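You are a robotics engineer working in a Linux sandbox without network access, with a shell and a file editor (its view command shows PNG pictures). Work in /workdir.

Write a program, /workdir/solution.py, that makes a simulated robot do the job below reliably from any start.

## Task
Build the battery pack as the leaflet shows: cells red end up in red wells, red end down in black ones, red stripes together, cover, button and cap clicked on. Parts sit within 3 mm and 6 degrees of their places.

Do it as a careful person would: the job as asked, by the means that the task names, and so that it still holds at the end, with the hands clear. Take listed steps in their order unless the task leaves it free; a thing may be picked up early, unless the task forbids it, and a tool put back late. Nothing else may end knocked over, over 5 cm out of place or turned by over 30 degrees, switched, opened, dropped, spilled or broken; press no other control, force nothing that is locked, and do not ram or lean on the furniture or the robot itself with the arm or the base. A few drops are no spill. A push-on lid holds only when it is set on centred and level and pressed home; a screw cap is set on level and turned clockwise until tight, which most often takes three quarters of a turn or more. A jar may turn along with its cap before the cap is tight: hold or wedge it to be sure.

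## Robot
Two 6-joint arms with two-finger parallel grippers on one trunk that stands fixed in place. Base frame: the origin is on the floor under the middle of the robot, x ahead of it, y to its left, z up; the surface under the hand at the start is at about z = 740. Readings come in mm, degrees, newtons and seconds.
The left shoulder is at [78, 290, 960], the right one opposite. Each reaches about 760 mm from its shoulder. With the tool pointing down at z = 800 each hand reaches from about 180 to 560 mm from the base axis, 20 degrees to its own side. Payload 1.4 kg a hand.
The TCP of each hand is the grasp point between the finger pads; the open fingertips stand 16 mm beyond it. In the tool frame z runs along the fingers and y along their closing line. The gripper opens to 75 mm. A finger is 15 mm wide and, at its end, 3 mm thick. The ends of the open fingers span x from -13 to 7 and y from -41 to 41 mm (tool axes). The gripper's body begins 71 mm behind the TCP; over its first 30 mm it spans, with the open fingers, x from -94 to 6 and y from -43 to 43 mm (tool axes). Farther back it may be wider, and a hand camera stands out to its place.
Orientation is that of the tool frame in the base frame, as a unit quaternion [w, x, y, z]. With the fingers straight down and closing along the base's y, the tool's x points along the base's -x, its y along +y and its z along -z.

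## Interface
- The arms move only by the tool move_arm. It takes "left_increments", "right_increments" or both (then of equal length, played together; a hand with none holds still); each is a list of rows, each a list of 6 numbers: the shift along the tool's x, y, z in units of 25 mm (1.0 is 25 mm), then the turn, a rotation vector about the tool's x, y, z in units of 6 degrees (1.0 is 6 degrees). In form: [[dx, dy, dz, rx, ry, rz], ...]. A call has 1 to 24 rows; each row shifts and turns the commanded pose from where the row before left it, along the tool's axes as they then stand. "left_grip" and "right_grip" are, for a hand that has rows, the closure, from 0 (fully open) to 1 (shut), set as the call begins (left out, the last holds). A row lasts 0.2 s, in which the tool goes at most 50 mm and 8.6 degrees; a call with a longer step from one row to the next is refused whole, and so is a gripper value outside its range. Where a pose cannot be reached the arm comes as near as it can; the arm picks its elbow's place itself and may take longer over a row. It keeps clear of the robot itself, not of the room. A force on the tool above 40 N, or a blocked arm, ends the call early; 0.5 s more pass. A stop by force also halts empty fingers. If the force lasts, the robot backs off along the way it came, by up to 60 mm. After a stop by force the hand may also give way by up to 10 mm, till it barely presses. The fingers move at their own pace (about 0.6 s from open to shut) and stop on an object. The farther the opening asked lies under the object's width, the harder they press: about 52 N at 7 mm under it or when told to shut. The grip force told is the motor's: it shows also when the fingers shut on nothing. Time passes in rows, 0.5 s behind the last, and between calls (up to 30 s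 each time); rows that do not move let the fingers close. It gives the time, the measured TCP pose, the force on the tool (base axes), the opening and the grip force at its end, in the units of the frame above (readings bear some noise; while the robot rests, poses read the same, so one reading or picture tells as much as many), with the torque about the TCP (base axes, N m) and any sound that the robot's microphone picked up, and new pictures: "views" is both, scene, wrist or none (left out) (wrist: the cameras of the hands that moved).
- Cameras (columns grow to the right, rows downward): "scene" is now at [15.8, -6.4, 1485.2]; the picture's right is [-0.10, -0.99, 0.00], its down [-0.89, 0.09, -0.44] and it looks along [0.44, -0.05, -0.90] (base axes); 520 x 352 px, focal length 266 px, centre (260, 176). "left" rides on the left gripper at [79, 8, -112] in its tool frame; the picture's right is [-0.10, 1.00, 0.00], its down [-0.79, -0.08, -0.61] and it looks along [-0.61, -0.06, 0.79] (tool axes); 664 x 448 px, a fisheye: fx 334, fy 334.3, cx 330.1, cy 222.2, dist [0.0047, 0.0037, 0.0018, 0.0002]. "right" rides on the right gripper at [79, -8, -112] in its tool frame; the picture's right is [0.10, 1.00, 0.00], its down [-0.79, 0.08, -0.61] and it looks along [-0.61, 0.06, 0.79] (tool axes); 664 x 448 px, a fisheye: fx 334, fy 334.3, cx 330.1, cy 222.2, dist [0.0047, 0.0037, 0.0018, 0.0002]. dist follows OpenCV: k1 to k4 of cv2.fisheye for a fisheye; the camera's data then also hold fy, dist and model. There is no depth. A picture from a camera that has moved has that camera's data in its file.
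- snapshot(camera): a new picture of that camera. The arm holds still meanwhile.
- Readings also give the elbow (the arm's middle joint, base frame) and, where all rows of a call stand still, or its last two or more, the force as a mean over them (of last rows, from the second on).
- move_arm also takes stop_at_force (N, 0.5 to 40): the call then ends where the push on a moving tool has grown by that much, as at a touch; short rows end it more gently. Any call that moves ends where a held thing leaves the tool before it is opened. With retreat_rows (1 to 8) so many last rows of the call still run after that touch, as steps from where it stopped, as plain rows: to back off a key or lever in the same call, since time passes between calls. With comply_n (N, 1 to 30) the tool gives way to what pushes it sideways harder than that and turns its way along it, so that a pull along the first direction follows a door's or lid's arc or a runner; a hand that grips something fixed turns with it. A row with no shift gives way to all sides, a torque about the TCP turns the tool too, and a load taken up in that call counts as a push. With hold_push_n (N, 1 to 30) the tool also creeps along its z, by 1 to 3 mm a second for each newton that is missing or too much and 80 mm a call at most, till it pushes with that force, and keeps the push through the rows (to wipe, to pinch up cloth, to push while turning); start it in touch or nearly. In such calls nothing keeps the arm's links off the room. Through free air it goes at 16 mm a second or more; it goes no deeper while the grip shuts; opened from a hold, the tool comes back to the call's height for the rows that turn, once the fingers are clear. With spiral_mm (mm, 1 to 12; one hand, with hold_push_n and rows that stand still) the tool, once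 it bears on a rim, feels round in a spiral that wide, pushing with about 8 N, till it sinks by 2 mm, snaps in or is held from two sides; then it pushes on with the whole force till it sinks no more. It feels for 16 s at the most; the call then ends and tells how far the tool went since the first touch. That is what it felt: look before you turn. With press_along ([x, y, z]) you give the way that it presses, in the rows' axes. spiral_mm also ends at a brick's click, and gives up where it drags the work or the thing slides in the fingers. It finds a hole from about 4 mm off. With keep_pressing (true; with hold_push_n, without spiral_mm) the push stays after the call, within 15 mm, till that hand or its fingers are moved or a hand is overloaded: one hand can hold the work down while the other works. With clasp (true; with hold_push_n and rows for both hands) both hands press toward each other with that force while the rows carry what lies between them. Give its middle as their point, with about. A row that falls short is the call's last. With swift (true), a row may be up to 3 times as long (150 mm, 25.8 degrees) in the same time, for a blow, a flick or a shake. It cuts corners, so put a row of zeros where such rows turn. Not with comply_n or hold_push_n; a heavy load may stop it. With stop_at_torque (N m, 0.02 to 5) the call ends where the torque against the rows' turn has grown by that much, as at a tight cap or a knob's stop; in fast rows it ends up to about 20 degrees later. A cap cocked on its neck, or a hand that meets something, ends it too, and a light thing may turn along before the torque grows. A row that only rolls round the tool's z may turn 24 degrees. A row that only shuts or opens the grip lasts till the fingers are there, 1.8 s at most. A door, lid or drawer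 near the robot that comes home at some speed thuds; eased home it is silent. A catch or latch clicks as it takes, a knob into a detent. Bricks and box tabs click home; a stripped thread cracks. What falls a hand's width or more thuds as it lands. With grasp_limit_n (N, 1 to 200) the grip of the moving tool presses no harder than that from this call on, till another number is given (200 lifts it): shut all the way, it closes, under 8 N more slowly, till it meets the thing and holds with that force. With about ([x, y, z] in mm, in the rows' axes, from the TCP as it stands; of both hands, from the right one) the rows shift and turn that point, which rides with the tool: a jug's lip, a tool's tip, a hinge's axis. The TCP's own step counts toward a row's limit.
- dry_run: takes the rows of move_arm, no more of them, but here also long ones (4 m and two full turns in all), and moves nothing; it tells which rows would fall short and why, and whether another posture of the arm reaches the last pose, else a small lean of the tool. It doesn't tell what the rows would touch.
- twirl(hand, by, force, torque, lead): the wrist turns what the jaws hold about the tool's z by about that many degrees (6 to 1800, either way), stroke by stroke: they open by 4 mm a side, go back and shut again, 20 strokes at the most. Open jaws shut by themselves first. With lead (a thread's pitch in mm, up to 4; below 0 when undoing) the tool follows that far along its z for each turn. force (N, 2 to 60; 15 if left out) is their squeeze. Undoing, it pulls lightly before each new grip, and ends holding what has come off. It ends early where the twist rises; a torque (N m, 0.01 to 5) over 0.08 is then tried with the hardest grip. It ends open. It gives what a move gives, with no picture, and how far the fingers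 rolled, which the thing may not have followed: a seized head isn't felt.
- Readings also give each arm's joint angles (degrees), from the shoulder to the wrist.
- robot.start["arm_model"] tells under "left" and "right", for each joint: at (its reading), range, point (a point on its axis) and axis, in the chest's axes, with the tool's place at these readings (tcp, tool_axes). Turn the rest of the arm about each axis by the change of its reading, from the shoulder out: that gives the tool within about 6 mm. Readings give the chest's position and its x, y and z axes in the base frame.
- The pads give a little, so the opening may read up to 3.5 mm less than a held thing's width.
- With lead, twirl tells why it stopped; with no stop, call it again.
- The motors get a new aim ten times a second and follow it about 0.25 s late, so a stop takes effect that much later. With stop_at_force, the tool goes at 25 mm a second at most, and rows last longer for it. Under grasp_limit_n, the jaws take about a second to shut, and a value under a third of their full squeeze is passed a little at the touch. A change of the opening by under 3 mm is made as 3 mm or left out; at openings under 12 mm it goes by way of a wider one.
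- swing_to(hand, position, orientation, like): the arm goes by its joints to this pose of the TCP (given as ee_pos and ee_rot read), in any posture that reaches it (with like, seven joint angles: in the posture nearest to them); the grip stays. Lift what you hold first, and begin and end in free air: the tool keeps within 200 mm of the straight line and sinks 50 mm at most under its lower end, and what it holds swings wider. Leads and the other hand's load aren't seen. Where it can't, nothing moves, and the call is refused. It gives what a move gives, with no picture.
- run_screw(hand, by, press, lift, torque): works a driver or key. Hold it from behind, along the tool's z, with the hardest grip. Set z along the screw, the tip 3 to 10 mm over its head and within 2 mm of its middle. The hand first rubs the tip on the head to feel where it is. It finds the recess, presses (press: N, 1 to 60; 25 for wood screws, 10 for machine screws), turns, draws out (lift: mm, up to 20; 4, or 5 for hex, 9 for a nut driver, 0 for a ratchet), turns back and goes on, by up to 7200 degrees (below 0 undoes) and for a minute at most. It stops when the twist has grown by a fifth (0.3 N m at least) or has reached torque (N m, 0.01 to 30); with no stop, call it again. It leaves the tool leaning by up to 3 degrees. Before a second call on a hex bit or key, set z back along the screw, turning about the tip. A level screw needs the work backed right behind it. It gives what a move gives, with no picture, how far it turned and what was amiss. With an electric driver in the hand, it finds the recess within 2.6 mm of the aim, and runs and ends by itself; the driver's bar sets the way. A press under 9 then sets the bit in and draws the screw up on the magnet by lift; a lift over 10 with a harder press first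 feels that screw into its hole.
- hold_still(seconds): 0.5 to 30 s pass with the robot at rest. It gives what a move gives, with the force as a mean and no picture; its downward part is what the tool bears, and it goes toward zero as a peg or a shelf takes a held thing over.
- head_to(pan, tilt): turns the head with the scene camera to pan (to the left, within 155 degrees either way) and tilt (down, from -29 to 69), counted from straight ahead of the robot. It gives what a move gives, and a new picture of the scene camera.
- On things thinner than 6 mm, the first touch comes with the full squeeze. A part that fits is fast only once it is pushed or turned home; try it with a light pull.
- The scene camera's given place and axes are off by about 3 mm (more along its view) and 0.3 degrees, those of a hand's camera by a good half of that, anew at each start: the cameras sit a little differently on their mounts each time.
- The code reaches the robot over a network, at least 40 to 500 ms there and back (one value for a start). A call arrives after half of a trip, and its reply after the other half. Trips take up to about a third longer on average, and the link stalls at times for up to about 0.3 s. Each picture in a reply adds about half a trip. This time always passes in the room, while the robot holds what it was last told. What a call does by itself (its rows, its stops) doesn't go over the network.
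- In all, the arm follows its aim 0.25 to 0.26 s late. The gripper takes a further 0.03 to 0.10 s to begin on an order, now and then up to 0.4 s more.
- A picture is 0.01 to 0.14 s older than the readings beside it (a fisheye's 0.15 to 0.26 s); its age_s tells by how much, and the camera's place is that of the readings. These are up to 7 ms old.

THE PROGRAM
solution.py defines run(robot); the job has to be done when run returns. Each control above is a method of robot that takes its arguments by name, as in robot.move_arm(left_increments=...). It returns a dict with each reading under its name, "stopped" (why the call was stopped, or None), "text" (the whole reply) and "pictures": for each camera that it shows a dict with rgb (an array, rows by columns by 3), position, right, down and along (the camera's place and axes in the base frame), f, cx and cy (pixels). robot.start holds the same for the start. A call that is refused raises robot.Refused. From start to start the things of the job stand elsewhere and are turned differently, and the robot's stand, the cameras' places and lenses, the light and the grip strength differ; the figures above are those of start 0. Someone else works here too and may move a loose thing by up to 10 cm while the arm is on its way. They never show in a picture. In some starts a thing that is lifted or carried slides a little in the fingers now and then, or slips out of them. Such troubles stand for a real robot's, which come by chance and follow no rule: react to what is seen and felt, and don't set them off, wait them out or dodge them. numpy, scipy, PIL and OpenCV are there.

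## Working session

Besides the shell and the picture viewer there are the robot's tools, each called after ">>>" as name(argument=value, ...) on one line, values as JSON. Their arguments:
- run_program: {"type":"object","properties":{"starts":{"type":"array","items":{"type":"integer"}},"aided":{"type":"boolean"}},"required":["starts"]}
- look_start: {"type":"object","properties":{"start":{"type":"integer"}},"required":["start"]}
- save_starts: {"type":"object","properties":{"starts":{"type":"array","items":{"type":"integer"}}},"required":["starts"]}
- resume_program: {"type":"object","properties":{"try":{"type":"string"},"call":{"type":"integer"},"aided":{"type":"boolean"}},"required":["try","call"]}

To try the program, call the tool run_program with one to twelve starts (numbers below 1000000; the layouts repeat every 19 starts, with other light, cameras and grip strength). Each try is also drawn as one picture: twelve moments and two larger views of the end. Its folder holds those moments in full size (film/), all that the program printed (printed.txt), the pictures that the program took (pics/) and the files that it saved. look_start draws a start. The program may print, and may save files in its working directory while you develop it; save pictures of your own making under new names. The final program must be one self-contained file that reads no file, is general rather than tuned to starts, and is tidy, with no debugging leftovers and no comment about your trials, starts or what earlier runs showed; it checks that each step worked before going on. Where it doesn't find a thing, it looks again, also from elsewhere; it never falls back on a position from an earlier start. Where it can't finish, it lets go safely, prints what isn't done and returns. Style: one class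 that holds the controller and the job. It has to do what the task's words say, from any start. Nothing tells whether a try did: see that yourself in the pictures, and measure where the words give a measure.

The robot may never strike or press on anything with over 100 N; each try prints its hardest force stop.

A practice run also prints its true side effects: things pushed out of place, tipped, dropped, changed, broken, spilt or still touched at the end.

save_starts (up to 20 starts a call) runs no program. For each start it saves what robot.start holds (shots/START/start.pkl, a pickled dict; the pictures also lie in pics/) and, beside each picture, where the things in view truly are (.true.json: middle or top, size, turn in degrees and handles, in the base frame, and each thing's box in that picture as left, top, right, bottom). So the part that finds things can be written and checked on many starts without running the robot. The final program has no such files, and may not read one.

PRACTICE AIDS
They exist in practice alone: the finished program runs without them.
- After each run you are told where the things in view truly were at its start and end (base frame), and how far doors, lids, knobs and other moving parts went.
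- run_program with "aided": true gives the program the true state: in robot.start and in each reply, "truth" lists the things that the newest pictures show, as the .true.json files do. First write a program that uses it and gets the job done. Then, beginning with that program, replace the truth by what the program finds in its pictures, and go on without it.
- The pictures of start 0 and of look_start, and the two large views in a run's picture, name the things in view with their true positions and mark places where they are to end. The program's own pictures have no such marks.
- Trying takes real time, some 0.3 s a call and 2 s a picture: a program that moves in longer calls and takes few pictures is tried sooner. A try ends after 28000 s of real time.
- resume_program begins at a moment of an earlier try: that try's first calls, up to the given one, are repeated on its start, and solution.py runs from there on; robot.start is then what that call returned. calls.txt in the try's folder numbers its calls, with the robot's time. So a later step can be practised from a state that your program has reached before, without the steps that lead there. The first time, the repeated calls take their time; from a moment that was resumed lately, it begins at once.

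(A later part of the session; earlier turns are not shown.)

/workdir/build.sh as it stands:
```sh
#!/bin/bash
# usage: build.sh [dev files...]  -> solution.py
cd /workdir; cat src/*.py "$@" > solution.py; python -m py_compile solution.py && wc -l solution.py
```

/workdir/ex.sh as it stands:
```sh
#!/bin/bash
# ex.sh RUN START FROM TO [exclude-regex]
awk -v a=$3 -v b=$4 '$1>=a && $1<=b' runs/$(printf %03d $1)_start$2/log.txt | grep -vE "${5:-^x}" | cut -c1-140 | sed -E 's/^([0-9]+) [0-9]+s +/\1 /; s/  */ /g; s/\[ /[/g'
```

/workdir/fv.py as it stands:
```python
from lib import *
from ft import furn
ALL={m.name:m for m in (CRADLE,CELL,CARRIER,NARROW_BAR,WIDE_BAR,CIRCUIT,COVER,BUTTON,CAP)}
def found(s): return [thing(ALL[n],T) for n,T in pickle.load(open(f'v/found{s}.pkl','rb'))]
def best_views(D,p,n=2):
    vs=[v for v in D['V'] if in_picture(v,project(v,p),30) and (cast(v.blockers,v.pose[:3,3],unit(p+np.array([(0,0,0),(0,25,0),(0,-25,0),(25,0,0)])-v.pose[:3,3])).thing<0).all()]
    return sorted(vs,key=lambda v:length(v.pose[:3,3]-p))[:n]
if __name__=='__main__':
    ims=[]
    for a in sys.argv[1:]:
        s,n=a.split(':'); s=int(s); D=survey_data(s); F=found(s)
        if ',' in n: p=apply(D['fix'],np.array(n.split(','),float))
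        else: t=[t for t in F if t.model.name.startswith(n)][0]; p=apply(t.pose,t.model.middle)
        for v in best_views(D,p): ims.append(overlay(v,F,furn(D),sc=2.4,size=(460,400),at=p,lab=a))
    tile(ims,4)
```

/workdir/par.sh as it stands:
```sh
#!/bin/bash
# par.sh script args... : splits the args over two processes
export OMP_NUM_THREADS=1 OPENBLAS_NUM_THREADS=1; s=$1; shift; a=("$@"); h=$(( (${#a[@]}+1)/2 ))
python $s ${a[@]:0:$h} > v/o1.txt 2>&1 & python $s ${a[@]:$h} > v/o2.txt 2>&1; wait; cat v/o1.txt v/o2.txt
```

```bash
cd /workdir; cat pt.py; time timeout 560 ./par.sh pt.py $(seq 0 18)
```

```text
from fv import *
if __name__=='__main__':
  for s in map(int,sys.argv[1:]):
    D=survey_data(s); loose=found(s); b=D['bench']; fur=furn(D)+[thing(FIXTURES,b),thing(TRUNK,np.eye(4))]; pack=[]; cal={h:D['arms'][h][0] for h in HANDS}; out=[]; t0=time.time(); tm=0
    for st in SEATS:
        T=b@st.place; c=[t for t in loose if t.model is st.part]
        part=min(c,key=lambda t:angle_between(t.pose[:3,2],T[:3,2])//45*1000+length(t.pose[:3,3]-T[:3,3]))
        t1=time.time(); loose.remove(part)
        plan=plan_moves(part,Record(pose=shift(z=st.drop)@T,rise=st.rise-st.drop),fur+pack+loose,b,cal,[]); tm=max(tm,time.time()-t1)
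        pack.append(thing(st.part,T))
        def d(m):
            a,z=(angle_between(stages(m.grasp,P)[0][:3,2],-UP) for P in (m.taken,m.left))
            return m.hand[0]+('%.0f'%z if abs(a-z)<5 else '%.0f>%.0f'%(a,z))+('w%.0f'%m.grasp.width if st.part in (COVER,CRADLE,CARRIER) and m.grasp.width not in (48,47.6,57) else '')+('s%d'%m.skew if m.skew else '')
        out.append((st.part.name[:3]+':' if st.part is not CELL else '')+('NONE' if plan is None else '+'.join(map(d,plan))+('(%.0f)'%plan[0].cost if plan[0].cost>7 else '')))
    print(s,'%.0fs max %.1f'%(time.time()-t0,tm),' '.join(out),flush=True)
0 5s max 0.7 cra:l15 r0 r15 l15 r15 l15 r30 l15 l15 l15 l15 con:r0w5 nar:r0 wid:r15(7) wid:r0 cir:r0 cov:r0 but:r0 cap:r0
1 5s max 1.7 cra:l11>22w9(16) l15 l15 l15 l0 l0 l15 l15 l15 l15 l15 con:r0w5 nar:r15 wid:r15 wid:r15 cir:l15 cov:r25>65w34+r15(14) but:r15 cap:r15
2 12s max 3.0 cra:l15 l30 l30 l30 l15 l15 l15 l15 l15 l15 l15 con:l30w5+l15(18) nar:r15+l15(17) wid:r30s-16+l15(19) wid:r45(16) cir:l15 cov:r73>50w2+l60>30(22) but:r45 cap:r15+l15(10)
3 6s max 2.0 cra:l15 r15 l15 l15 l15 l15 l15 l15 l15 l15 l15 con:r0w5(7) nar:r15(8) wid:r15 wid:r15 cir:r15 cov:r70>15w14+r15(12) but:r45(12) cap:r15
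4 4s max 0.7 cra:r0 r15 r15 l15 l15 l15 l15 l15 l15 l15 l15 con:r0 nar:r0s-16(9) wid:r15s16(9) wid:r0 cir:r0 cov:r0 but:r30(8) cap:r0
5 7s max 1.7 cra:l15 l15 l15 l15 l15 l15 l15 l15 l15 l15 l15 con:r0w5(11) nar:r45(13) wid:l30(8) wid:r30(8) cir:l15 cov:r25>65w34+l0(14) but:r35 cap:r30
6 8s max 2.2 cra:l0 l15 l15 l15 l0 l0 l15 l15 l15 l15 l15 con:r30w5 nar:r15s-16+l15(19) wid:r45s-16(15) wid:r43>30(9) cir:l15 cov:r45w34+l15(11) but:l30 cap:l30
7 6s max 1.8 cra:l15 r15 l15 l15 l15 l15 l15 l15 l15 l15 l37>55 con:r0w5(9) nar:r30s32(12) wid:r15 wid:r30(11) cir:l15 cov:r15 but:r15 cap:r15
8 5s max 1.9 cra:l0 l15 l0 l0 l0 l0 l15 l15 l15 l15 l15 con:r11>0w5 nar:r15 wid:r15 wid:r0 cir:l0 cov:l60>30w14+r15(14) but:r15 cap:r15
9 5s max 1.5 cra:l31w9(15) r30 r30 l45 l30 l30 r30 l30 l30 l30 l30 con:r30 nar:r30s-32(13) wid:r30(9) wid:r30(9) cir:r30 cov:r64>30w14+l55(17) but:r30 cap:r30
10 7s max 2.0 cra:l0 l0 l0 l0 l0 l0 l0 l15 l15 l15 l15 con:r15(10) nar:r30s-16(10) wid:r16>45(10) wid:r15 cir:l0 cov:r15 but:l15 cap:r30
11 5s max 1.9 cra:l20w50 r30 r30 l30 r30 r30 l30 l30 l30 l30 l15+l35>55(23) con:r15 nar:r15(7) wid:r30(8) wid:r22>15 cir:r15 cov:r30>55w34+r15(15) but:r15 cap:r15
12 5s max 1.9 cra:l4>14w9(11) l0 l0 l0 l0 l0 l0 l15 l15 l15 l15 con:l0w5(7) nar:r30(7) wid:l15s16(10) wid:r15 cir:l0 cov:r30 but:r15 cap:r28>35(9)
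13 5s max 1.9 cra:r15 l15 l15 l15 l0 l0 l15 l15 l15 l15 l15 con:r15 nar:l15(7) wid:r15 wid:r30(7) cir:l15 cov:r68>50w2+l45(23) but:r15 cap:r30
14 6s max 2.2 cra:l20w50 l30 l30 l15 l15 l15 l15 l15 l15 l15 l15 con:l30w5 nar:l30(8) wid:l30(8) wid:r30+l15(17) cir:l15 cov:r68>50w2+l60>30(22) but:r15+l30(13) cap:l30
15 8s max 1.8 cra:l0 l15 l15 l0 l0 l0 l15 l15 l15 l15 l15 con:l30w5(8) nar:r45(12) wid:r30s32(12) wid:r30(9) cir:l0 cov:l76>15w14+l15(12) but:r30 cap:r30
16 8s max 1.9 cra:l0 l0 l0 l0 l0 l0 l0 l15 l15 l15 l15 con:l15 nar:l0 wid:r45(12) wid:r45>30(11) cir:l0 cov:r55>15w14+l0(12) but:l15 cap:l30
17 5s max 2.0 cra:l15 r15 r15 l30 r15 l15 r30 l30 l15 l15 l15 con:r15 nar:r15 wid:r15 wid:r0 cir:r15 cov:r69>15w14+r15(12) but:r15 cap:r15
18 6s max 1.8 cra:l15 l15 l0 l0 l0 l0 l15 l15 l15 l15 l0+l35>55(23) con:l15 nar:l15 wid:l30(7) wid:r30(8) cir:l0 cov:l61>15w14+l0(13) but:r30 cap:r19>0+l15(10)
real	1m3.389s
user	1m57.632s
sys	0m0.798s
```

```bash
cd /workdir && cp -r src src_v5 && ./build.sh dev/log.py dev/full.py && cat dev/log.py dev/full.py sb.sh
```

```text
2114 solution.py


# ======== development harness ========
import pickle as _pk, time as _tm, traceback as _tb, io as _io, glob as _gl, os as _os
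np.set_printoptions(suppress=True,precision=1,linewidth=220)
_MODELS={k:v for k,v in list(globals().items()) if isinstance(v,Record) and hasattr(v,'solids')}
_MODELS.update({'F%d'%k:v for k,v in FINGERS.items()}); _MODELS['TRAY_SEAT']=TRAY_SEAT
_MODELS.update({'S%d'%k:v for k,v in enumerate(SEATS)})
_NAME={id(v):k for k,v in _MODELS.items()}
class _P(_pk.Pickler):
    def persistent_id(s,o): return _NAME.get(id(o)) if isinstance(o,Record) else None
    def reducer_override(s,o): return (__import__('types').SimpleNamespace,(),vars(o)) if isinstance(o,Record) else NotImplemented
class _U(_pk.Unpickler):
    def persistent_load(s,k): return _MODELS[k]
    def find_class(s,m,n): return Record if n=='SimpleNamespace' else super().find_class(m,n)
def _dump(o,f,mode='wb'):
    with open(f,mode) as h: _P(h).dump(o)
class _Robot:
    def __init__(s,r,n=0): s.r,s.n,s.start,s.Refused,s.last,s.truth=r,n,r.start,r.Refused,r.start,{}
    def __getattr__(s,name):
        def f(**k):
            out=getattr(s.r,name)(**k); s.n+=1
            if 'clock' in out: s.last=out
            if out.get('stopped'): _log('STOPPED',name,out['stopped'],'|',repr(out['text'][:200]))
            if 'out of reach' in out.get('text',''): _log('STOP SHORT',[l for l in out['text'].split(chr(10)) if 'out of reach' in l])
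            if out.get('heard'): _log('SOUND',out['heard'])
            if 'truth' in out: s.truth=out['truth']
            return out
        return f
_LOG=None; _R=None
def _log(*a):
    print('%d %.0fs'%(_R.n,_R.last['clock']),*a,file=_LOG,flush=True)
def _instrument(b):
    G=globals(); fits=[]; last=[None]; pres=[np.nan]
    def wrap(name,after=None,before=None):
        if not hasattr(b,name): return
        f=getattr(b,name)
        def g(*a,**k):
            c=before(*a,**k) if before else None
            r=f(*a,**k)
            if after: after(r,c,*a,**k)
            return r
        setattr(b,name,g)
    def spy(name,then):
        f=G[name]
        def g(*a,**k):
            r=f(*a,**k); then(r,*a); return r
        G[name]=g
    spy('find_camera',lambda r,*a:fits.append(r)); spy('fit_things',lambda r,*a:last.__setitem__(0,r)); spy('presence',lambda r,*a:pres.__setitem__(0,r))
    def said(s,*a): Exception.__init__(s,*a); _log('SETBACK',*a)
    Setback.__init__=said; Stuck.__init__=said
    def snap(view,tag,things):
        _dump(dict(n=view.n,hand=view.hand,tag=tag,view=Record(**{**vars(view),'rgb':int(view.rgb[::7,::7].sum())}),things=[thing(t.model,t.pose) for t in things],truth=_R.truth),'looks.pkl','ab')
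    def look_after(v,c,hand):
        v.n,v.hand=_R.n,hand; arm=b.arms[hand]; f=fits[-1]; msg=''
        if arm.held: msg='held %.2f %s%s'%(last[0].support,twist_between(inv(arm.held.grasp.held),arm.held.in_tool),' SLID' if arm.held.gripped is arm.held.in_tool else '')
        _log('  look',hand[0],'%.2f/%d'%(f.support,f.count),'jump',twist_between(c[0],b.tool(hand))[:3],msg); snap(v,'look',b.things())
    look=b.look
    def guarded(hand):
        pic=b.reading['pictures'].get(hand); T=b.tool(hand); held=b.arms[hand].held
        try: return look(hand)
        except Setback:
            if pic:
                v=make_view(pic,T@b.arms[hand].mount); v.n,v.hand,v.blockers,v.gain=_R.n,hand,hand_things(T,b.opening(hand))+[thing(held.model,T@held.in_tool)],b.arms[hand].gain; snap(v,'lost',b.things())
            raise
    b.look=guarded
    wrap('look',look_after,lambda hand:(b.tool(hand),_tm.process_time()))
    def refit_after(r,c,part,views,cov,*a):
        view=views[-1]
        _log('  refit',_NAME[id(part.model)],'%.2f/%d/%.2f'%(last[0].support,last[0].count,pres[0]),twist_between(c@pose(part.model.middle),last[0].pose@pose(part.model.middle)),'' if r else 'NOT SHOWN')
        snap(view,'refit',b.things(part)+[thing(part.model,last[0].pose)])
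    wrap('refit',refit_after,lambda part,*a:part.pose)
    def force(hand): return np.array(b.reading[hand+'_ft_force']).round().astype(int)
    wrap('glide',lambda r,c,hand,*tools,**k:_log('  glide miss',twist_between(tools[-1],b.tool(hand))[:3],'F',force(hand)))
    wrap('push',lambda r,c,hand,f,*a,**k:_log('  push %.0f N moved'%length(f).max(),twist_between(c,b.tool(hand)),'F',force(hand)) if length(f).max()>0 else None,lambda hand,*a,**k:b.tool(hand))
    def lower_after(r,c,hand,seat,*a):
        T=b.tool(hand)@b.arms[hand].held.in_tool; _log(' lower',r,'height %.1f'%b.height_over(hand,seat),'off',apply(inv(b.pack[0].pose),apply(T,seat.part.middle))[:2]-apply(seat.place,seat.part.middle)[:2])
    wrap('lower',lower_after)
    def play_after(r,c,commands,*a,**k):
        for h,q in commands.items(): _dump(dict(n=_R.n,hand=h,q0=c[h],rows=q,q1=b.joints(h),held=b.arms[h].held is not None),'plays.pkl','ab')
    wrap('play',play_after,lambda commands,*a,**k:{h:b.joints(h) for h in commands})
    wrap('set_jaws',lambda r,c,hand,o:_log('  jaws %.1f -> %.1f, %.0f N'%(o,b.reading[hand+'_width'],b.reading[hand+'_finger_force'])))
    wrap('travel',lambda r,c,hand,*a,**k:_log('  TRAVEL FAILED',hand) if not r else None)
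    wrap('take',None,lambda part,m:_log('TAKE',part.model.name,m.hand,'grasp',part.model.grasps.index(m.grasp),'w',m.grasp.width,'skew',m.skew,'seats',m.seats,'cost %.1f'%m.cost,apply(inv(b.bench.pose),part.pose[:3,3])))
    wrap('set_down',None,lambda hand,left:_log('SET DOWN',apply(inv(b.bench.pose),left[:3,3]),left[2,:3]))
    spy('ribbing',lambda r,*a:_log('   ribs %.1f'%r) if r==r else None)
    wrap('find_top',lambda r,c,part:_log('TOP',part.pose[:3,2]))
    wrap('press_on',None,lambda part:_log('PRESS ON'))
    def sits_after(r,c,part,view):
        m=pose(part.model.middle); _log(' sits',r,twist_between(b.place_of(part.seat)@part.way_round@m,part.pose@m),'pack',np.array([presence(t,view,b.things(t)) for t in b.pack])*100//1)
    wrap('sits',sits_after)
    wrap('insert',None,lambda seat,m:_log('INSERT',SEATS.index(seat)))
    wrap('search',lambda r,c,*a:_log('search: missing',[m.name for m in b.missing()],'cpu %.0f'%(_tm.process_time()-c)),lambda *a:_tm.process_time())
    def save(seat):
        _dump(dict(n=_R.n,**{k:v for k,v in vars(b).items() if not callable(v) and k not in ('robot','reading')}),'state%d.pkl'%SEATS.index(seat))
        _log('== seat',SEATS.index(seat),seat.part.name)
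    wrap('install',None,save); install=b.install
    def traced(seat):
        try: install(seat)
        except Stuck: raise
        except Exception: _log('Error',_tb.format_exc()); raise
    b.install=traced
def _begin(robot,state=None):
    global _LOG,_R
    _LOG=open('log.txt','w'); S=_U(open(state,'rb')).load() if state else None
    _R=_Robot(robot,S.pop('n') if S else 0)
    if S:
        b=PackBuilder.__new__(PackBuilder); b.robot,b.reading=_R,robot.start; b.unclicked=None; vars(b).update(S); [vars(a).setdefault('bias',np.zeros(3)) for a in b.arms.values()]
    else: b=PackBuilder(_R)
    _instrument(b); return b
def _report(b):
    _log('END with',len(b.pack)-1,'parts, cpu %.0f'%_tm.process_time()); print('END with',len(b.pack)-1)
def run(robot):
    b=_begin(robot)
    try: b.build()
    except Exception: _log(_tb.format_exc()); print(_tb.format_exc()[-600:])
    _report(b)
#!/bin/bash
# sb.sh RUN : setbacks of every start, repeated lines folded
for d in runs/$(printf %03d $1)_start*; do echo "-- ${d#*start}"; grep -E "SETB|STOP|FAIL|Error|missing \['" $d/log.txt | cut -c1-110 | sed -E 's/^([0-9]+) [0-9]+s +/\1 /; s/SETBACK //; s/  */ /g; s/ cpu.*//; s/STOPPED move_arm stopped in //; s/; the commanded.*//' | awk '{k=$0; sub(/^[0-9]+ /,"",k); if(c[k]++<2) printf "%s; ",$0} END{print ""}'; done
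```

>>> run_program(starts=[59,60,63,65,66,70,71,58,62,68,72,75])

```text
start 59: the program ran to its end; ended at 945 s after 341 calls; force stops 0; side effects: none; picture: runs/026_start59/film.png
truly, at the start (base frame, mm): cell cradle middle [562.0, 344.0, 764.0], turned 127.0 degrees; lithium cell middle [434.0, 234.0, 784.0], turned -90.0 degrees; lithium cell middle [488.0, 234.0, 784.0], turned -90.0 degrees; lithium cell middle [434.0, 284.0, 784.0], turned -90.0 degrees; lithium cell middle [488.0, 284.0, 784.0], turned -90.0 degrees; lithium cell middle [434.0, 334.0, 784.0], turned -90.0 degrees; lithium cell middle [488.0, 334.0, 784.0], turned -90.0 degrees; lithium cell middle [434.0, 384.0, 784.0], turned -90.0 degrees; lithium cell middle [488.0, 384.0, 784.0], turned -90.0 degrees; lithium cell middle [366.0, 507.0, 772.0], turned 150.0 degrees; lithium cell middle [488.0, 434.0, 784.0], turned -90.0 degrees; contact carrier middle [620.0, 21.0, 767.0], turned 78.0 degrees; narrow bus bar middle [544.0, -134.0, 759.0], turned 138.0 degrees; wide bus bar middle [598.0, -77.0, 759.0], turned 65.0 degrees; wide bus bar middle [476.0, -171.0, 759.0], turned -113.0 degrees; circuit board middle [421.0, -71.0, 770.0], turned -90.0 degrees
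truly, at the end (base frame, mm): circuit board middle [535.0, 95.0, 847.0], turned -90.0 degrees; pack cover middle [536.0, 95.0, 811.0], turned -90.0 degrees; latch button middle [536.0, 53.0, 857.0], turned 90.0 degrees; terminal cap middle [536.0, 106.0, 855.0], turned -89.0 degrees
END with 19

start 60: the program ran to its end; ended at 775 s after 281 calls; force stops 0; side effects: none; picture: runs/026_start60/film.png
truly, at the start (base frame, mm): cell cradle middle [509.0, 109.0, 764.0], turned -17.0 degrees; lithium cell middle [334.0, 134.0, 784.0], turned -90.0 degrees; lithium cell middle [388.0, 134.0, 784.0], turned -90.0 degrees; lithium cell middle [334.0, 184.0, 784.0], turned -90.0 degrees; lithium cell middle [449.0, 202.0, 784.0], turned 136.0 degrees; lithium cell middle [334.0, 234.0, 784.0], turned -90.0 degrees; lithium cell middle [388.0, 234.0, 784.0], turned -90.0 degrees; lithium cell middle [334.0, 284.0, 784.0], turned -90.0 degrees; lithium cell middle [388.0, 284.0, 784.0], turned -90.0 degrees; lithium cell middle [329.0, 362.0, 784.0], turned 84.0 degrees; lithium cell middle [388.0, 334.0, 784.0], turned -90.0 degrees; contact carrier middle [515.0, -218.0, 767.0], turned -13.0 degrees; narrow bus bar middle [480.0, -137.0, 759.0], turned 127.0 degrees; wide bus bar middle [313.0, -331.0, 759.0], turned -74.0 degrees; wide bus bar middle [479.0, -396.0, 759.0], turned 20.0 degrees; circuit board middle [321.0, -171.0, 770.0], turned -90.0 degrees
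truly, at the end (base frame, mm): cell cradle middle [436.0, -6.0, 767.0], turned -90.0 degrees; lithium cell middle [446.0, -49.0, 789.0], turned -103.0 degrees; lithium cell middle [446.0, -27.0, 789.0], turned -135.0 degrees; lithium cell middle [447.0, 16.0, 789.0], turned -154.0 degrees; lithium cell middle [446.0, 37.0, 789.0], turned 57.0 degrees; lithium cell middle [425.0, 37.0, 789.0], turned -118.0 degrees; lithium cell middle [425.0, -6.0, 789.0], turned -131.0 degrees; lithium cell middle [425.0, 16.0, 789.0], turned -139.0 degrees; lithium cell middle [446.0, -6.0, 789.0], turned -179.0 degrees; lithium cell middle [425.0, -49.0, 789.0], turned 69.0 degrees; lithium cell middle [425.0, -27.0, 789.0], turned -135.0 degrees; contact carrier middle [436.0, -6.0, 828.0], turned -90.0 degrees; narrow bus bar middle [437.0, 37.0, 831.0], turned 90.0 degrees; wide bus bar middle [436.0, 5.0, 831.0], turned 90.0 degrees; wide bus bar middle [435.0, -38.0, 831.0], turned 90.0 degrees; circuit board middle [436.0, -6.0, 847.0], turned -90.0 degrees
END with 19

start 63: the program ran to its end; ended at 894 s after 317 calls; force stops 0; side effects: none; picture: runs/026_start63/film.png
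truly, at the start (base frame, mm): cell cradle middle [508.0, 279.0, 764.0], turned -80.0 degrees; lithium cell middle [289.0, 197.0, 772.0], turned 110.0 degrees; lithium cell middle [438.0, 234.0, 784.0], turned -90.0 degrees; lithium cell middle [384.0, 284.0, 784.0], turned -90.0 degrees; lithium cell middle [438.0, 284.0, 784.0], turned -90.0 degrees; lithium cell middle [314.0, 316.0, 784.0], turned -94.0 degrees; lithium cell middle [438.0, 334.0, 784.0], turned -90.0 degrees; lithium cell middle [384.0, 384.0, 784.0], turned -90.0 degrees; lithium cell middle [489.0, 387.0, 784.0], turned -7.0 degrees; lithium cell middle [353.0, 506.0, 772.0], turned 48.0 degrees; lithium cell middle [438.0, 434.0, 784.0], turned -90.0 degrees; contact carrier middle [563.0, -95.0, 767.0], turned -169.0 degrees; narrow bus bar middle [493.0, -8.0, 759.0], turned 125.0 degrees; wide bus bar middle [483.0, -313.0, 756.0], turned -175.0 degrees; wide bus bar middle [467.0, -208.0, 759.0], turned -90.0 degrees; circuit board middle [371.0, -71.0, 770.0], turned -90.0 degrees
truly, at the end (base frame, mm): pack cover middle [486.0, 95.0, 811.0], turned -90.0 degrees; latch button middle [486.0, 53.0, 857.0], turned 90.0 degrees; terminal cap middle [486.0, 106.0, 855.0], turned 0.0 degrees; battery parts board middle [456.0, 94.0, 755.0], turned -90.0 degrees
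END with 19

start 65: the program ran to its end; ended at 991 s after 328 calls; force stops 0; side effects: none; picture: runs/026_start65/film.png
truly, at the start (base frame, mm): cell cradle middle [444.0, 280.0, 764.0], turned -60.0 degrees; lithium cell middle [284.0, 184.0, 784.0], turned -90.0 degrees; lithium cell middle [338.0, 184.0, 784.0], turned -90.0 degrees; lithium cell middle [284.0, 234.0, 784.0], turned -90.0 degrees; lithium cell middle [338.0, 234.0, 784.0], turned -90.0 degrees; lithium cell middle [284.0, 284.0, 784.0], turned -90.0 degrees; lithium cell middle [338.0, 284.0, 784.0], turned -90.0 degrees; lithium cell middle [284.0, 334.0, 784.0], turned -90.0 degrees; lithium cell middle [338.0, 334.0, 784.0], turned -90.0 degrees; lithium cell middle [287.0, 483.0, 772.0], turned -123.0 degrees; lithium cell middle [338.0, 384.0, 784.0], turned -90.0 degrees; contact carrier middle [271.0, -389.0, 761.0], turned -9.0 degrees; narrow bus bar middle [438.0, -140.0, 759.0], turned -150.0 degrees; wide bus bar middle [347.0, -258.0, 759.0], turned 102.0 degrees; wide bus bar middle [256.0, -275.0, 759.0], turned -149.0 degrees; circuit board middle [271.0, -121.0, 770.0], turned -90.0 degrees
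truly, at the end (base frame, mm): circuit board middle [385.0, 44.0, 847.0], turned -91.0 degrees; pack cover middle [386.0, 44.0, 811.0], turned -91.0 degrees; latch button middle [385.0, 2.0, 857.0], turned 89.0 degrees; terminal cap middle [386.0, 55.0, 855.0], turned -1.0 degrees; teal t-shirt middle [514.0, -502.0, 784.0], its own corners (two of the hem, then the upper outer ends) [[522.0, -596.0, 743.0], [495.0, -491.0, 742.0], [642.0, -583.0, 752.0], [454.0, -571.0, 741.0]], the middle of its top edge [545.0, -392.0, 744.0], 12% lying open; battery parts board middle [356.0, 44.0, 755.0], turned -90.0 degrees; pack bottom shell middle [386.0, 44.0, 759.0], turned -90.0 degrees
END with 19

start 66: the program ran to its end; ended at 945 s after 314 calls; force stops 0; side effects: none; picture: runs/026_start66/film.png
truly, at the start (base frame, mm): cell cradle middle [640.0, 188.0, 764.0], turned 89.0 degrees; lithium cell middle [434.0, 84.0, 784.0], turned -90.0 degrees; lithium cell middle [488.0, 84.0, 784.0], turned -90.0 degrees; lithium cell middle [434.0, 134.0, 784.0], turned -90.0 degrees; lithium cell middle [488.0, 134.0, 784.0], turned -90.0 degrees; lithium cell middle [402.0, 179.0, 784.0], turned 72.0 degrees; lithium cell middle [532.0, 189.0, 784.0], turned -98.0 degrees; lithium cell middle [434.0, 234.0, 784.0], turned -90.0 degrees; lithium cell middle [488.0, 234.0, 784.0], turned -90.0 degrees; lithium cell middle [436.0, 373.0, 772.0], turned 127.0 degrees; lithium cell middle [488.0, 284.0, 784.0], turned -90.0 degrees; contact carrier middle [611.0, -245.0, 767.0], turned -146.0 degrees; narrow bus bar middle [499.0, -298.0, 759.0], turned 118.0 degrees; wide bus bar middle [516.0, -222.0, 759.0], turned -93.0 degrees;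 wide bus bar middle [504.0, -383.0, 759.0], turned 113.0 degrees; circuit board middle [421.0, -221.0, 770.0], turned -90.0 degrees
truly, at the end (base frame, mm): circuit board middle [536.0, -56.0, 847.0], turned -90.0 degrees; pack cover middle [536.0, -56.0, 811.0], turned -90.0 degrees; latch button middle [537.0, -98.0, 857.0], turned 91.0 degrees; terminal cap middle [536.0, -45.0, 855.0], turned 91.0 degrees
END with 19

start 70: the program ran to its end; ended at 831 s after 287 calls; force stops 0; side effects: none; picture: runs/026_start70/film.png
truly, at the start (base frame, mm): cell cradle middle [276.0, 100.0, 764.0], turned 52.0 degrees; lithium cell middle [334.0, 184.0, 784.0], turned -90.0 degrees; lithium cell middle [388.0, 184.0, 784.0], turned -90.0 degrees; lithium cell middle [334.0, 234.0, 784.0], turned -90.0 degrees; lithium cell middle [451.0, 228.0, 784.0], turned -19.0 degrees; lithium cell middle [334.0, 284.0, 784.0], turned -90.0 degrees; lithium cell middle [388.0, 284.0, 784.0], turned -90.0 degrees; lithium cell middle [334.0, 334.0, 784.0], turned -90.0 degrees; lithium cell middle [478.0, 340.0, 784.0], turned -172.0 degrees; lithium cell middle [358.0, 458.0, 772.0], turned -15.0 degrees; lithium cell middle [388.0, 384.0, 784.0], turned -90.0 degrees; contact carrier middle [501.0, -134.0, 767.0], turned -179.0 degrees; narrow bus bar middle [425.0, -84.0, 759.0], turned -74.0 degrees; wide bus bar middle [305.0, -280.0, 759.0], turned 132.0 degrees; wide bus bar middle [416.0, -347.0, 759.0], turned -144.0 degrees; circuit board middle [321.0, -121.0, 770.0], turned -90.0 degrees
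truly, at the end (base frame, mm): pack cover middle [436.0, 44.0, 811.0], turned -90.0 degrees; latch button middle [436.0, 2.0, 857.0], turned -90.0 degrees; terminal cap middle [436.0, 55.0, 855.0], turned 90.0 degrees; battery parts board middle [406.0, 44.0, 755.0], turned -90.0 degrees; teal t-shirt middle [563.0, -502.0, 784.0], its own corners (two of the hem, then the upper outer ends) [[571.0, -596.0, 743.0], [544.0, -492.0, 742.0], [692.0, -583.0, 752.0], [504.0, -571.0, 741.0]], the middle of its top edge [595.0, -392.0, 744.0], 12% lying open
END with 19

start 71: the program ran to its end; ended at 1620 s after 398 calls; force stops 0; side effects: pack cell8 on the floor; picture: runs/026_start71/film.png
truly, at the start (base frame, mm): cell cradle middle [629.0, 252.0, 764.0], turned -104.0 degrees; lithium cell middle [334.0, 237.0, 772.0], turned -11.0 degrees; lithium cell middle [488.0, 284.0, 784.0], turned -90.0 degrees; lithium cell middle [434.0, 334.0, 784.0], turned -90.0 degrees; lithium cell middle [488.0, 334.0, 784.0], turned -90.0 degrees; lithium cell middle [434.0, 384.0, 784.0], turned -90.0 degrees; lithium cell middle [537.0, 392.0, 784.0], turned 167.0 degrees; lithium cell middle [434.0, 434.0, 784.0], turned -90.0 degrees; lithium cell middle [488.0, 434.0, 784.0], turned -90.0 degrees; lithium cell middle [376.0, 478.0, 784.0], turned 24.0 degrees; lithium cell middle [488.0, 484.0, 784.0], turned -90.0 degrees; contact carrier middle [601.0, -21.0, 767.0], turned -90.0 degrees; narrow bus bar middle [504.0, -26.0, 759.0], turned -19.0 degrees; wide bus bar middle [531.0, -210.0, 759.0], turned -16.0 degrees; wide bus bar middle [490.0, -84.0, 759.0], turned 153.0 degrees; circuit board middle [421.0, -21.0, 770.0], turned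 -90.0 degrees
truly, at the end (base frame, mm): cell cradle middle [535.0, 145.0, 767.0], turned -90.0 degrees; lithium cell middle [545.0, 145.0, 789.0], turned 79.0 degrees; lithium cell middle [524.0, 167.0, 789.0], turned -124.0 degrees; lithium cell middle [546.0, 166.0, 789.0], turned -157.0 degrees; lithium cell middle [524.0, 102.0, 789.0], turned -86.0 degrees; lithium cell middle [524.0, 145.0, 789.0], turned -140.0 degrees; lithium cell middle [546.0, 102.0, 789.0], turned 126.0 degrees; lithium cell middle [546.0, 123.0, 789.0], turned 179.0 degrees; lithium cell middle [546.0, 188.0, 789.0], turned -177.0 degrees; lithium cell middle [524.0, 124.0, 789.0], turned -158.0 degrees; contact carrier middle [601.0, -21.0, 767.0], turned -90.0 degrees; narrow bus bar middle [504.0, -26.0, 759.0], turned -19.0 degrees; wide bus bar middle [531.0, -210.0, 759.0], turned -16.0 degrees; wide bus bar middle [490.0, -84.0, 759.0], turned 153.0 degrees; circuit board middle [421.0, -21.0, 770.0], turned -90.0 degrees; pack cover middle [642.0, -203.0, 780.0], turned 63.0 degrees
Stopped: the cell could not be put in its place. Not in place: cell, contact carrier, narrow bus bar, wide bus bar, wide bus bar, circuit board, cover, button, cap
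END with 10

start 58: the program ran to its end; ended at 789 s after 284 calls; force stops 0; side effects: none; picture: runs/026_start58/film.png
truly, at the start (base frame, mm): cell cradle middle [189.0, 378.0, 759.0], turned 90.0 degrees; lithium cell middle [188.0, 138.0, 772.0], turned -107.0 degrees; lithium cell middle [338.0, 184.0, 784.0], turned -90.0 degrees; lithium cell middle [284.0, 234.0, 784.0], turned -90.0 degrees; lithium cell middle [338.0, 234.0, 784.0], turned -90.0 degrees; lithium cell middle [284.0, 284.0, 784.0], turned -90.0 degrees; lithium cell middle [418.0, 289.0, 784.0], turned 145.0 degrees; lithium cell middle [284.0, 334.0, 784.0], turned -90.0 degrees; lithium cell middle [338.0, 334.0, 784.0], turned -90.0 degrees; lithium cell middle [284.0, 429.0, 784.0], turned -138.0 degrees; lithium cell middle [338.0, 384.0, 784.0], turned -90.0 degrees; contact carrier middle [466.0, -209.0, 767.0], turned 18.0 degrees; narrow bus bar middle [344.0, -338.0, 759.0], turned -168.0 degrees; wide bus bar middle [331.0, -273.0, 759.0], turned -1.0 degrees; wide bus bar middle [338.0, -185.0, 759.0], turned 31.0 degrees; circuit board middle [271.0, -121.0, 770.0], turned -90.0 degrees
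truly, at the end (base frame, mm): cell cradle middle [387.0, 45.0, 767.0], turned -90.0 degrees; lithium cell middle [376.0, 88.0, 789.0], turned 128.0 degrees; lithium cell middle [397.0, 88.0, 789.0], turned 175.0 degrees; contact carrier middle [386.0, 45.0, 828.0], turned -90.0 degrees; narrow bus bar middle [387.0, 88.0, 831.0], turned -90.0 degrees; circuit board middle [386.0, 46.0, 847.0], turned -90.0 degrees; pack cover middle [386.0, 45.0, 811.0], turned -90.0 degrees; latch button middle [386.0, 3.0, 857.0], turned 90.0 degrees; terminal cap middle [386.0, 56.0, 855.0], turned 90.0 degrees; teal t-shirt middle [514.0, -502.0, 784.0], its own corners (two of the hem, then the upper outer ends) [[522.0, -596.0, 743.0], [495.0, -491.0, 742.0], [642.0, -583.0, 752.0], [454.0, -571.0, 741.0]], the middle of its top edge [545.0, -392.0, 744.0], 12% lying open; battery parts board middle [356.0, 44.0, 755.0], turned -90.0 degrees
END with 19

start 62: the program ran to its end; ended at 1019 s after 368 calls; force stops 0; side effects: none; picture: runs/026_start62/film.png
truly, at the start (base frame, mm): cell cradle middle [552.0, 181.0, 764.0], turned 119.0 degrees; lithium cell middle [384.0, 184.0, 784.0], turned -90.0 degrees; lithium cell middle [438.0, 184.0, 784.0], turned -90.0 degrees; lithium cell middle [384.0, 234.0, 784.0], turned -90.0 degrees; lithium cell middle [470.0, 231.0, 784.0], turned -98.0 degrees; lithium cell middle [335.0, 274.0, 784.0], turned 59.0 degrees; lithium cell middle [438.0, 284.0, 784.0], turned -90.0 degrees; lithium cell middle [384.0, 334.0, 784.0], turned -90.0 degrees; lithium cell middle [438.0, 334.0, 784.0], turned -90.0 degrees; lithium cell middle [360.0, 432.0, 784.0], turned 14.0 degrees; lithium cell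 middle [438.0, 384.0, 784.0], turned -90.0 degrees; contact carrier middle [486.0, -125.0, 767.0], turned 23.0 degrees; narrow bus bar middle [337.0, -352.0, 759.0], turned -115.0 degrees; wide bus bar middle [333.0, -236.0, 759.0], turned -88.0 degrees; wide bus bar middle [331.0, -294.0, 759.0], turned -52.0 degrees; circuit board middle [371.0, -121.0, 770.0], turned -90.0 degrees
truly, at the end (base frame, mm): circuit board middle [486.0, 45.0, 847.0], turned -90.0 degrees; pack cover middle [486.0, 44.0, 811.0], turned -90.0 degrees; latch button middle [487.0, 2.0, 857.0], turned 90.0 degrees; terminal cap middle [486.0, 55.0, 855.0], turned 0.0 degrees
END with 19

start 68: the program ran to its end; ended at 894 s after 301 calls; force stops 0; side effects: none; picture: runs/026_start68/film.png
truly, at the start (base frame, mm): cell cradle middle [508.0, 112.0, 764.0], turned -89.0 degrees; lithium cell middle [257.0, 44.0, 749.0], turned 87.0 degrees; lithium cell middle [438.0, 84.0, 784.0], turned -90.0 degrees; lithium cell middle [384.0, 134.0, 784.0], turned -90.0 degrees; lithium cell middle [438.0, 134.0, 784.0], turned -90.0 degrees; lithium cell middle [384.0, 184.0, 784.0], turned -90.0 degrees; lithium cell middle [438.0, 184.0, 784.0], turned -90.0 degrees; lithium cell middle [384.0, 234.0, 784.0], turned -90.0 degrees; lithium cell middle [496.0, 248.0, 784.0], turned -132.0 degrees; lithium cell middle [412.0, 329.0, 784.0], turned 100.0 degrees; lithium cell middle [438.0, 284.0, 784.0], turned -90.0 degrees; contact carrier middle [580.0, -155.0, 767.0], turned -113.0 degrees; narrow bus bar middle [441.0, -250.0, 759.0], turned 15.0 degrees; wide bus bar middle [357.0, -459.0, 758.0], turned 147.0 degrees; wide bus bar middle [475.0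, -157.0, 759.0], turned 78.0 degrees; circuit board middle [371.0, -221.0, 770.0], turned -90.0 degrees
truly, at the end (base frame, mm): cell cradle middle [485.0, -56.0, 767.0], turned -90.0 degrees; lithium cell middle [475.0, -13.0, 789.0], turned -87.0 degrees; lithium cell middle [496.0, -35.0, 789.0], turned -56.0 degrees; lithium cell middle [496.0, -78.0, 789.0], turned -65.0 degrees; lithium cell middle [496.0, -100.0, 789.0], turned -124.0 degrees; lithium cell middle [474.0, -99.0, 789.0], turned -123.0 degrees; lithium cell middle [496.0, -56.0, 789.0], turned -153.0 degrees; lithium cell middle [475.0, -35.0, 789.0], turned -128.0 degrees; lithium cell middle [475.0, -56.0, 789.0], turned -180.0 degrees; lithium cell middle [496.0, -13.0, 789.0], turned 7.0 degrees; lithium cell middle [475.0, -78.0, 789.0], turned -136.0 degrees; narrow bus bar middle [486.0, -13.0, 831.0], turned 90.0 degrees; wide bus bar middle [484.0, -44.0, 831.0], turned -90.0 degrees; wide bus bar middle [485.0, -88.0, 831.0], turned 91.0 degrees; circuit board middle [486.0, -56.0, 847.0], turned -90.0 degrees; pack cover middle [486.0, -56.0, 811.0], turned -90.0 degrees
END with 19

start 72: the program ran to its end; ended at 878 s after 291 calls; force stops 0; side effects: none; picture: runs/026_start72/film.png
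truly, at the start (base frame, mm): cell cradle middle [480.0, 259.0, 764.0], turned 168.0 degrees; lithium cell middle [296.0, 238.0, 784.0], turned 125.0 degrees; lithium cell middle [388.0, 234.0, 784.0], turned -90.0 degrees; lithium cell middle [334.0, 284.0, 784.0], turned -90.0 degrees; lithium cell middle [388.0, 284.0, 784.0], turned -90.0 degrees; lithium cell middle [334.0, 334.0, 784.0], turned -90.0 degrees; lithium cell middle [438.0, 343.0, 784.0], turned 89.0 degrees; lithium cell middle [334.0, 384.0, 784.0], turned -90.0 degrees; lithium cell middle [511.0, 375.0, 784.0], turned -163.0 degrees; lithium cell middle [285.0, 512.0, 772.0], turned -122.0 degrees; lithium cell middle [388.0, 434.0, 784.0], turned -90.0 degrees; contact carrier middle [467.0, -19.0, 767.0], turned 171.0 degrees; narrow bus bar middle [422.0, -228.0, 759.0], turned 49.0 degrees; wide bus bar middle [522.0, -141.0, 759.0], turned 100.0 degrees; wide bus bar middle [421.0, -283.0, 759.0], turned 104.0 degrees; circuit board middle [321.0, -71.0, 770.0], turned -90.0 degrees
truly, at the end (base frame, mm): circuit board middle [436.0, 96.0, 847.0], turned -90.0 degrees; pack cover middle [436.0, 95.0, 811.0], turned -90.0 degrees; latch button middle [436.0, 53.0, 857.0], turned -90.0 degrees; terminal cap middle [436.0, 106.0, 855.0], turned 90.0 degrees; battery parts board middle [406.0, 94.0, 755.0], turned -90.0 degrees; teal t-shirt middle [564.0, -452.0, 784.0], its own corners (two of the hem, then the upper outer ends) [[572.0, -546.0, 743.0], [545.0, -441.0, 742.0], [692.0, -532.0, 752.0], [504.0, -521.0, 741.0]], the middle of its top edge [595.0, -342.0, 744.0], 12% lying open; pack bottom shell middle [436.0, 95.0, 759.0], turned -90.0 degrees
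END with 19

start 75: the program ran to its end; ended at 817 s after 298 calls; force stops 0; side effects: none; picture: runs/026_start75/film.png
truly, at the start (base frame, mm): cell cradle middle [517.0, 361.0, 764.0], turned 8.0 degrees; lithium cell middle [334.0, 284.0, 784.0], turned -90.0 degrees; lithium cell middle [388.0, 284.0, 784.0], turned -90.0 degrees; lithium cell middle [334.0, 334.0, 784.0], turned -90.0 degrees; lithium cell middle [388.0, 334.0, 784.0], turned -90.0 degrees; lithium cell middle [267.0, 362.0, 784.0], turned -125.0 degrees; lithium cell middle [388.0, 384.0, 784.0], turned -90.0 degrees; lithium cell middle [334.0, 434.0, 784.0], turned -90.0 degrees; lithium cell middle [388.0, 434.0, 784.0], turned -90.0 degrees; lithium cell middle [320.0, 598.0, 749.0], turned 0.0 degrees; lithium cell middle [388.0, 484.0, 784.0], turned -90.0 degrees; contact carrier middle [472.0, -21.0, 767.0], turned -54.0 degrees; narrow bus bar middle [378.0, -74.0, 759.0], turned 170.0 degrees; wide bus bar middle [406.0, -157.0, 759.0], turned -40.0 degrees; wide bus bar middle [355.0, -284.0, 747.0], turned -97.0 degrees; circuit board middle [321.0, -21.0, 770.0], turned -90.0 degrees
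truly, at the end (base frame, mm): pack cover middle [436.0, 144.0, 811.0], turned -90.0 degrees; latch button middle [437.0, 102.0, 857.0], turned 91.0 degrees; terminal cap middle [436.0, 155.0, 855.0], turned -89.0 degrees; battery parts board middle [406.0, 144.0, 755.0], turned -90.0 degrees; pack bottom shell middle [436.0, 144.0, 759.0], turned -90.0 degrees; teal t-shirt middle [564.0, -402.0, 784.0], its own corners (two of the hem, then the upper outer ends) [[572.0, -496.0, 743.0], [545.0, -391.0, 742.0], [692.0, -482.0, 752.0], [504.0, -471.0, 741.0]], the middle of its top edge [595.0, -292.0, 744.0], 12% lying open
END with 19
```

```bash
cd /workdir; ./sb.sh 26; grep -n "== seat 10" runs/026_start71/log.txt
```

```text
-- 58

-- 59
236 the wide bus bar has slid too far; 
-- 60
22 the cradle is not where it was; 
-- 62
319 the button did not click; 
-- 63
52 row 6 (left hand): the held thing left the tool; 53 the cell slipped out; 142 the cell is not where it was; 
-- 65
210 no wide bus bar can be taken; 213 search: missing ['wide bus bar']; 215 the wide bus bar is not where it was; 287 the button is not where it was; 
-- 66
188 the narrow bus bar does not sit in its place; 
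-- 68
212 the wide bus bar is not where it was; 215 the wide bus bar is not where it was; 
-- 70
20 the cradle is not where it was; 
-- 71
89 row 6 (left hand): the held thing left the tool; 90 the cell slipped out; 134 row 5 (left hand): the held thing left the tool; 135 the cell slipped out; 137 search: missing ['cell']; 138 search: missing ['cell']; 178 no cell can be taken; 197 no cell can be taken; 397 the cell could not be put in its place; 
-- 72
137 row 6 (left hand): the held thing left the tool; 138 the cell slipped out; 
-- 75

346:178 556s == seat 10 cell
```

```bash
cd /workdir && ./ex.sh 26 71 126 200 'glide|look' | cut -c1-170; cat runs/026_start71/printed.txt | tail -5; ls runs/026_start71 runs/026_start71/film
```

```text
127 jaws 26.0 -> 25.9, 0 N
128 refit CRADLE 0.89/304/0.86 [0.1 0. 0.2 -0. -0. 0. ] 
128 refit CELL 0.85/94/0.92 [0.1 0.8 0.6 0.8 -1.1 0.2] 
128 sits True [0. 0.8 0.6 0.8 -1.1 0.2] pack [nan 88. 71. 91. 93. 95. 93. 91.]
128 == seat 8 cell
128 TAKE cell left grasp 3 w 18 skew 0 seats True cost 2.0 [-334.2 -159.9 -0.2]
129 refit CELL 0.84/214/0.93 [0.6 0.3 -0.7 -0. -0.4 0.9] 
130 refit CELL 0.80/217/0.92 [0.4 -0.1 -0.2 0.1 -0. -0.5] 
132 jaws 0.0 -> 16.8, 53 N
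133 INSERT 8
134 STOPPED move_arm stopped in row 5 (left hand): the held thing left the tool; the commanded pose is now the measured one | 'clock: 4
135 SOUND thud
135 SETBACK the cell slipped out
137 search: missing ['cell'] cpu 5
138 search: missing ['cell'] cpu 5
139 search: missing ['cell'] cpu 6
154 search: missing ['cell'] cpu 14
154 TAKE cell left grasp 3 w 18 skew 0 seats True cost 2.0 [-240.1 -102. -0.6]
156 refit CELL 0.77/172/0.93 [0.7 -0.1 -0.7 -0.2 0.2 0.5] 
157 refit CELL 0.70/175/0.89 [0.3 -0. -0.3 0. -0.2 0.6] 
159 jaws 0.0 -> 16.8, 53 N
160 INSERT 8
161 refit CRADLE 0.84/288/0.89 [0. -0. 0.2 -0. -0. 0.1] 
162 refit CRADLE 0.86/272/0.91 [0. 0. 0.1 0. -0. 0. ] 
163 lower True height 11.2 off [1.6 0.9]
165 jaws 26.0 -> 25.7, 0 N
166 refit CRADLE 0.87/268/0.93 [0.1 0. 0.1 -0. -0. -0. ] 
166 refit CELL 0.87/132/0.95 [-0.2 -0.3 0.3 -1.1 -0.4 -0.1] 
166 sits True [-0.3 -0.3 0.3 -1.1 -0.4 -0.1] pack [nan 93. 75. 56. 91. 93. 92. 93. 91.]
166 == seat 9 cell
166 TAKE cell left grasp 9 w 18 skew 0 seats True cost 2.0 [-140.2 -48.3 64.8]
167 refit CELL 0.66/150/0.95 [0.5 -0.1 -0.6 0.3 -0. -1.5] 
168 refit CELL 0.77/148/0.95 [0.3 -0.3 -0.1 -0.3 -0. 0.5] 
170 jaws 0.0 -> 16.8, 54 N
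171 INSERT 9
172 refit CRADLE 0.82/247/0.92 [0. 0. 0.1 -0. -0. 0. ] 
173 refit CRADLE 0.85/234/0.95 [0. 0.1 0.1 0. -0. 0.1] 
175 lower True height 10.7 off [3. 2.3]
177 jaws 26.0 -> 25.7, 0 N
178 refit CRADLE 0.87/224/0.93 [0.1 0. 0.1 -0. -0. -0.1] 
178 refit CELL 0.78/100/0.93 [-1.1 0. 0.3 -1.2 1.6 0.1] 
178 sits True [-1.2 -0. 0.3 -1.2 1.6 0.1] pack [nan 93. 72. 64. 72. 89. 94. 93. 90. 95.]
178 == seat 10 cell
178 SETBACK no cell can be taken
180 search: missing ['cell'] cpu 2
181 search: missing ['cell'] cpu 4
182 search: missing ['cell'] cpu 9
197 search: missing ['cell'] cpu 8
197 SETBACK no cell can be taken
200 search: missing ['cell'] cpu 3
Stopped: the cell could not be put in its place. Not in place: cell, contact carrier, narrow bus bar, wide bus bar, wide bus bar, circuit board, cover, button, cap
END with 10
runs/026_start71:
calls.txt
film
film.png
log.txt
looks.pkl
pics
plays.pkl
printed.txt
solution.py
state0.pkl
state1.pkl
state10.pkl
state2.pkl
state3.pkl
state4.pkl
state5.pkl
state6.pkl
state7.pkl
state8.pkl
state9.pkl

runs/026_start71/film:
00_0s.png
01_41s.png
02_110s.png
03_169s.png
04_238s.png
05_345s.png
06_553s.png
07_780s.png
08_1037s.png
09_1226s.png
10_1442s.png
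11_1620s.png
```

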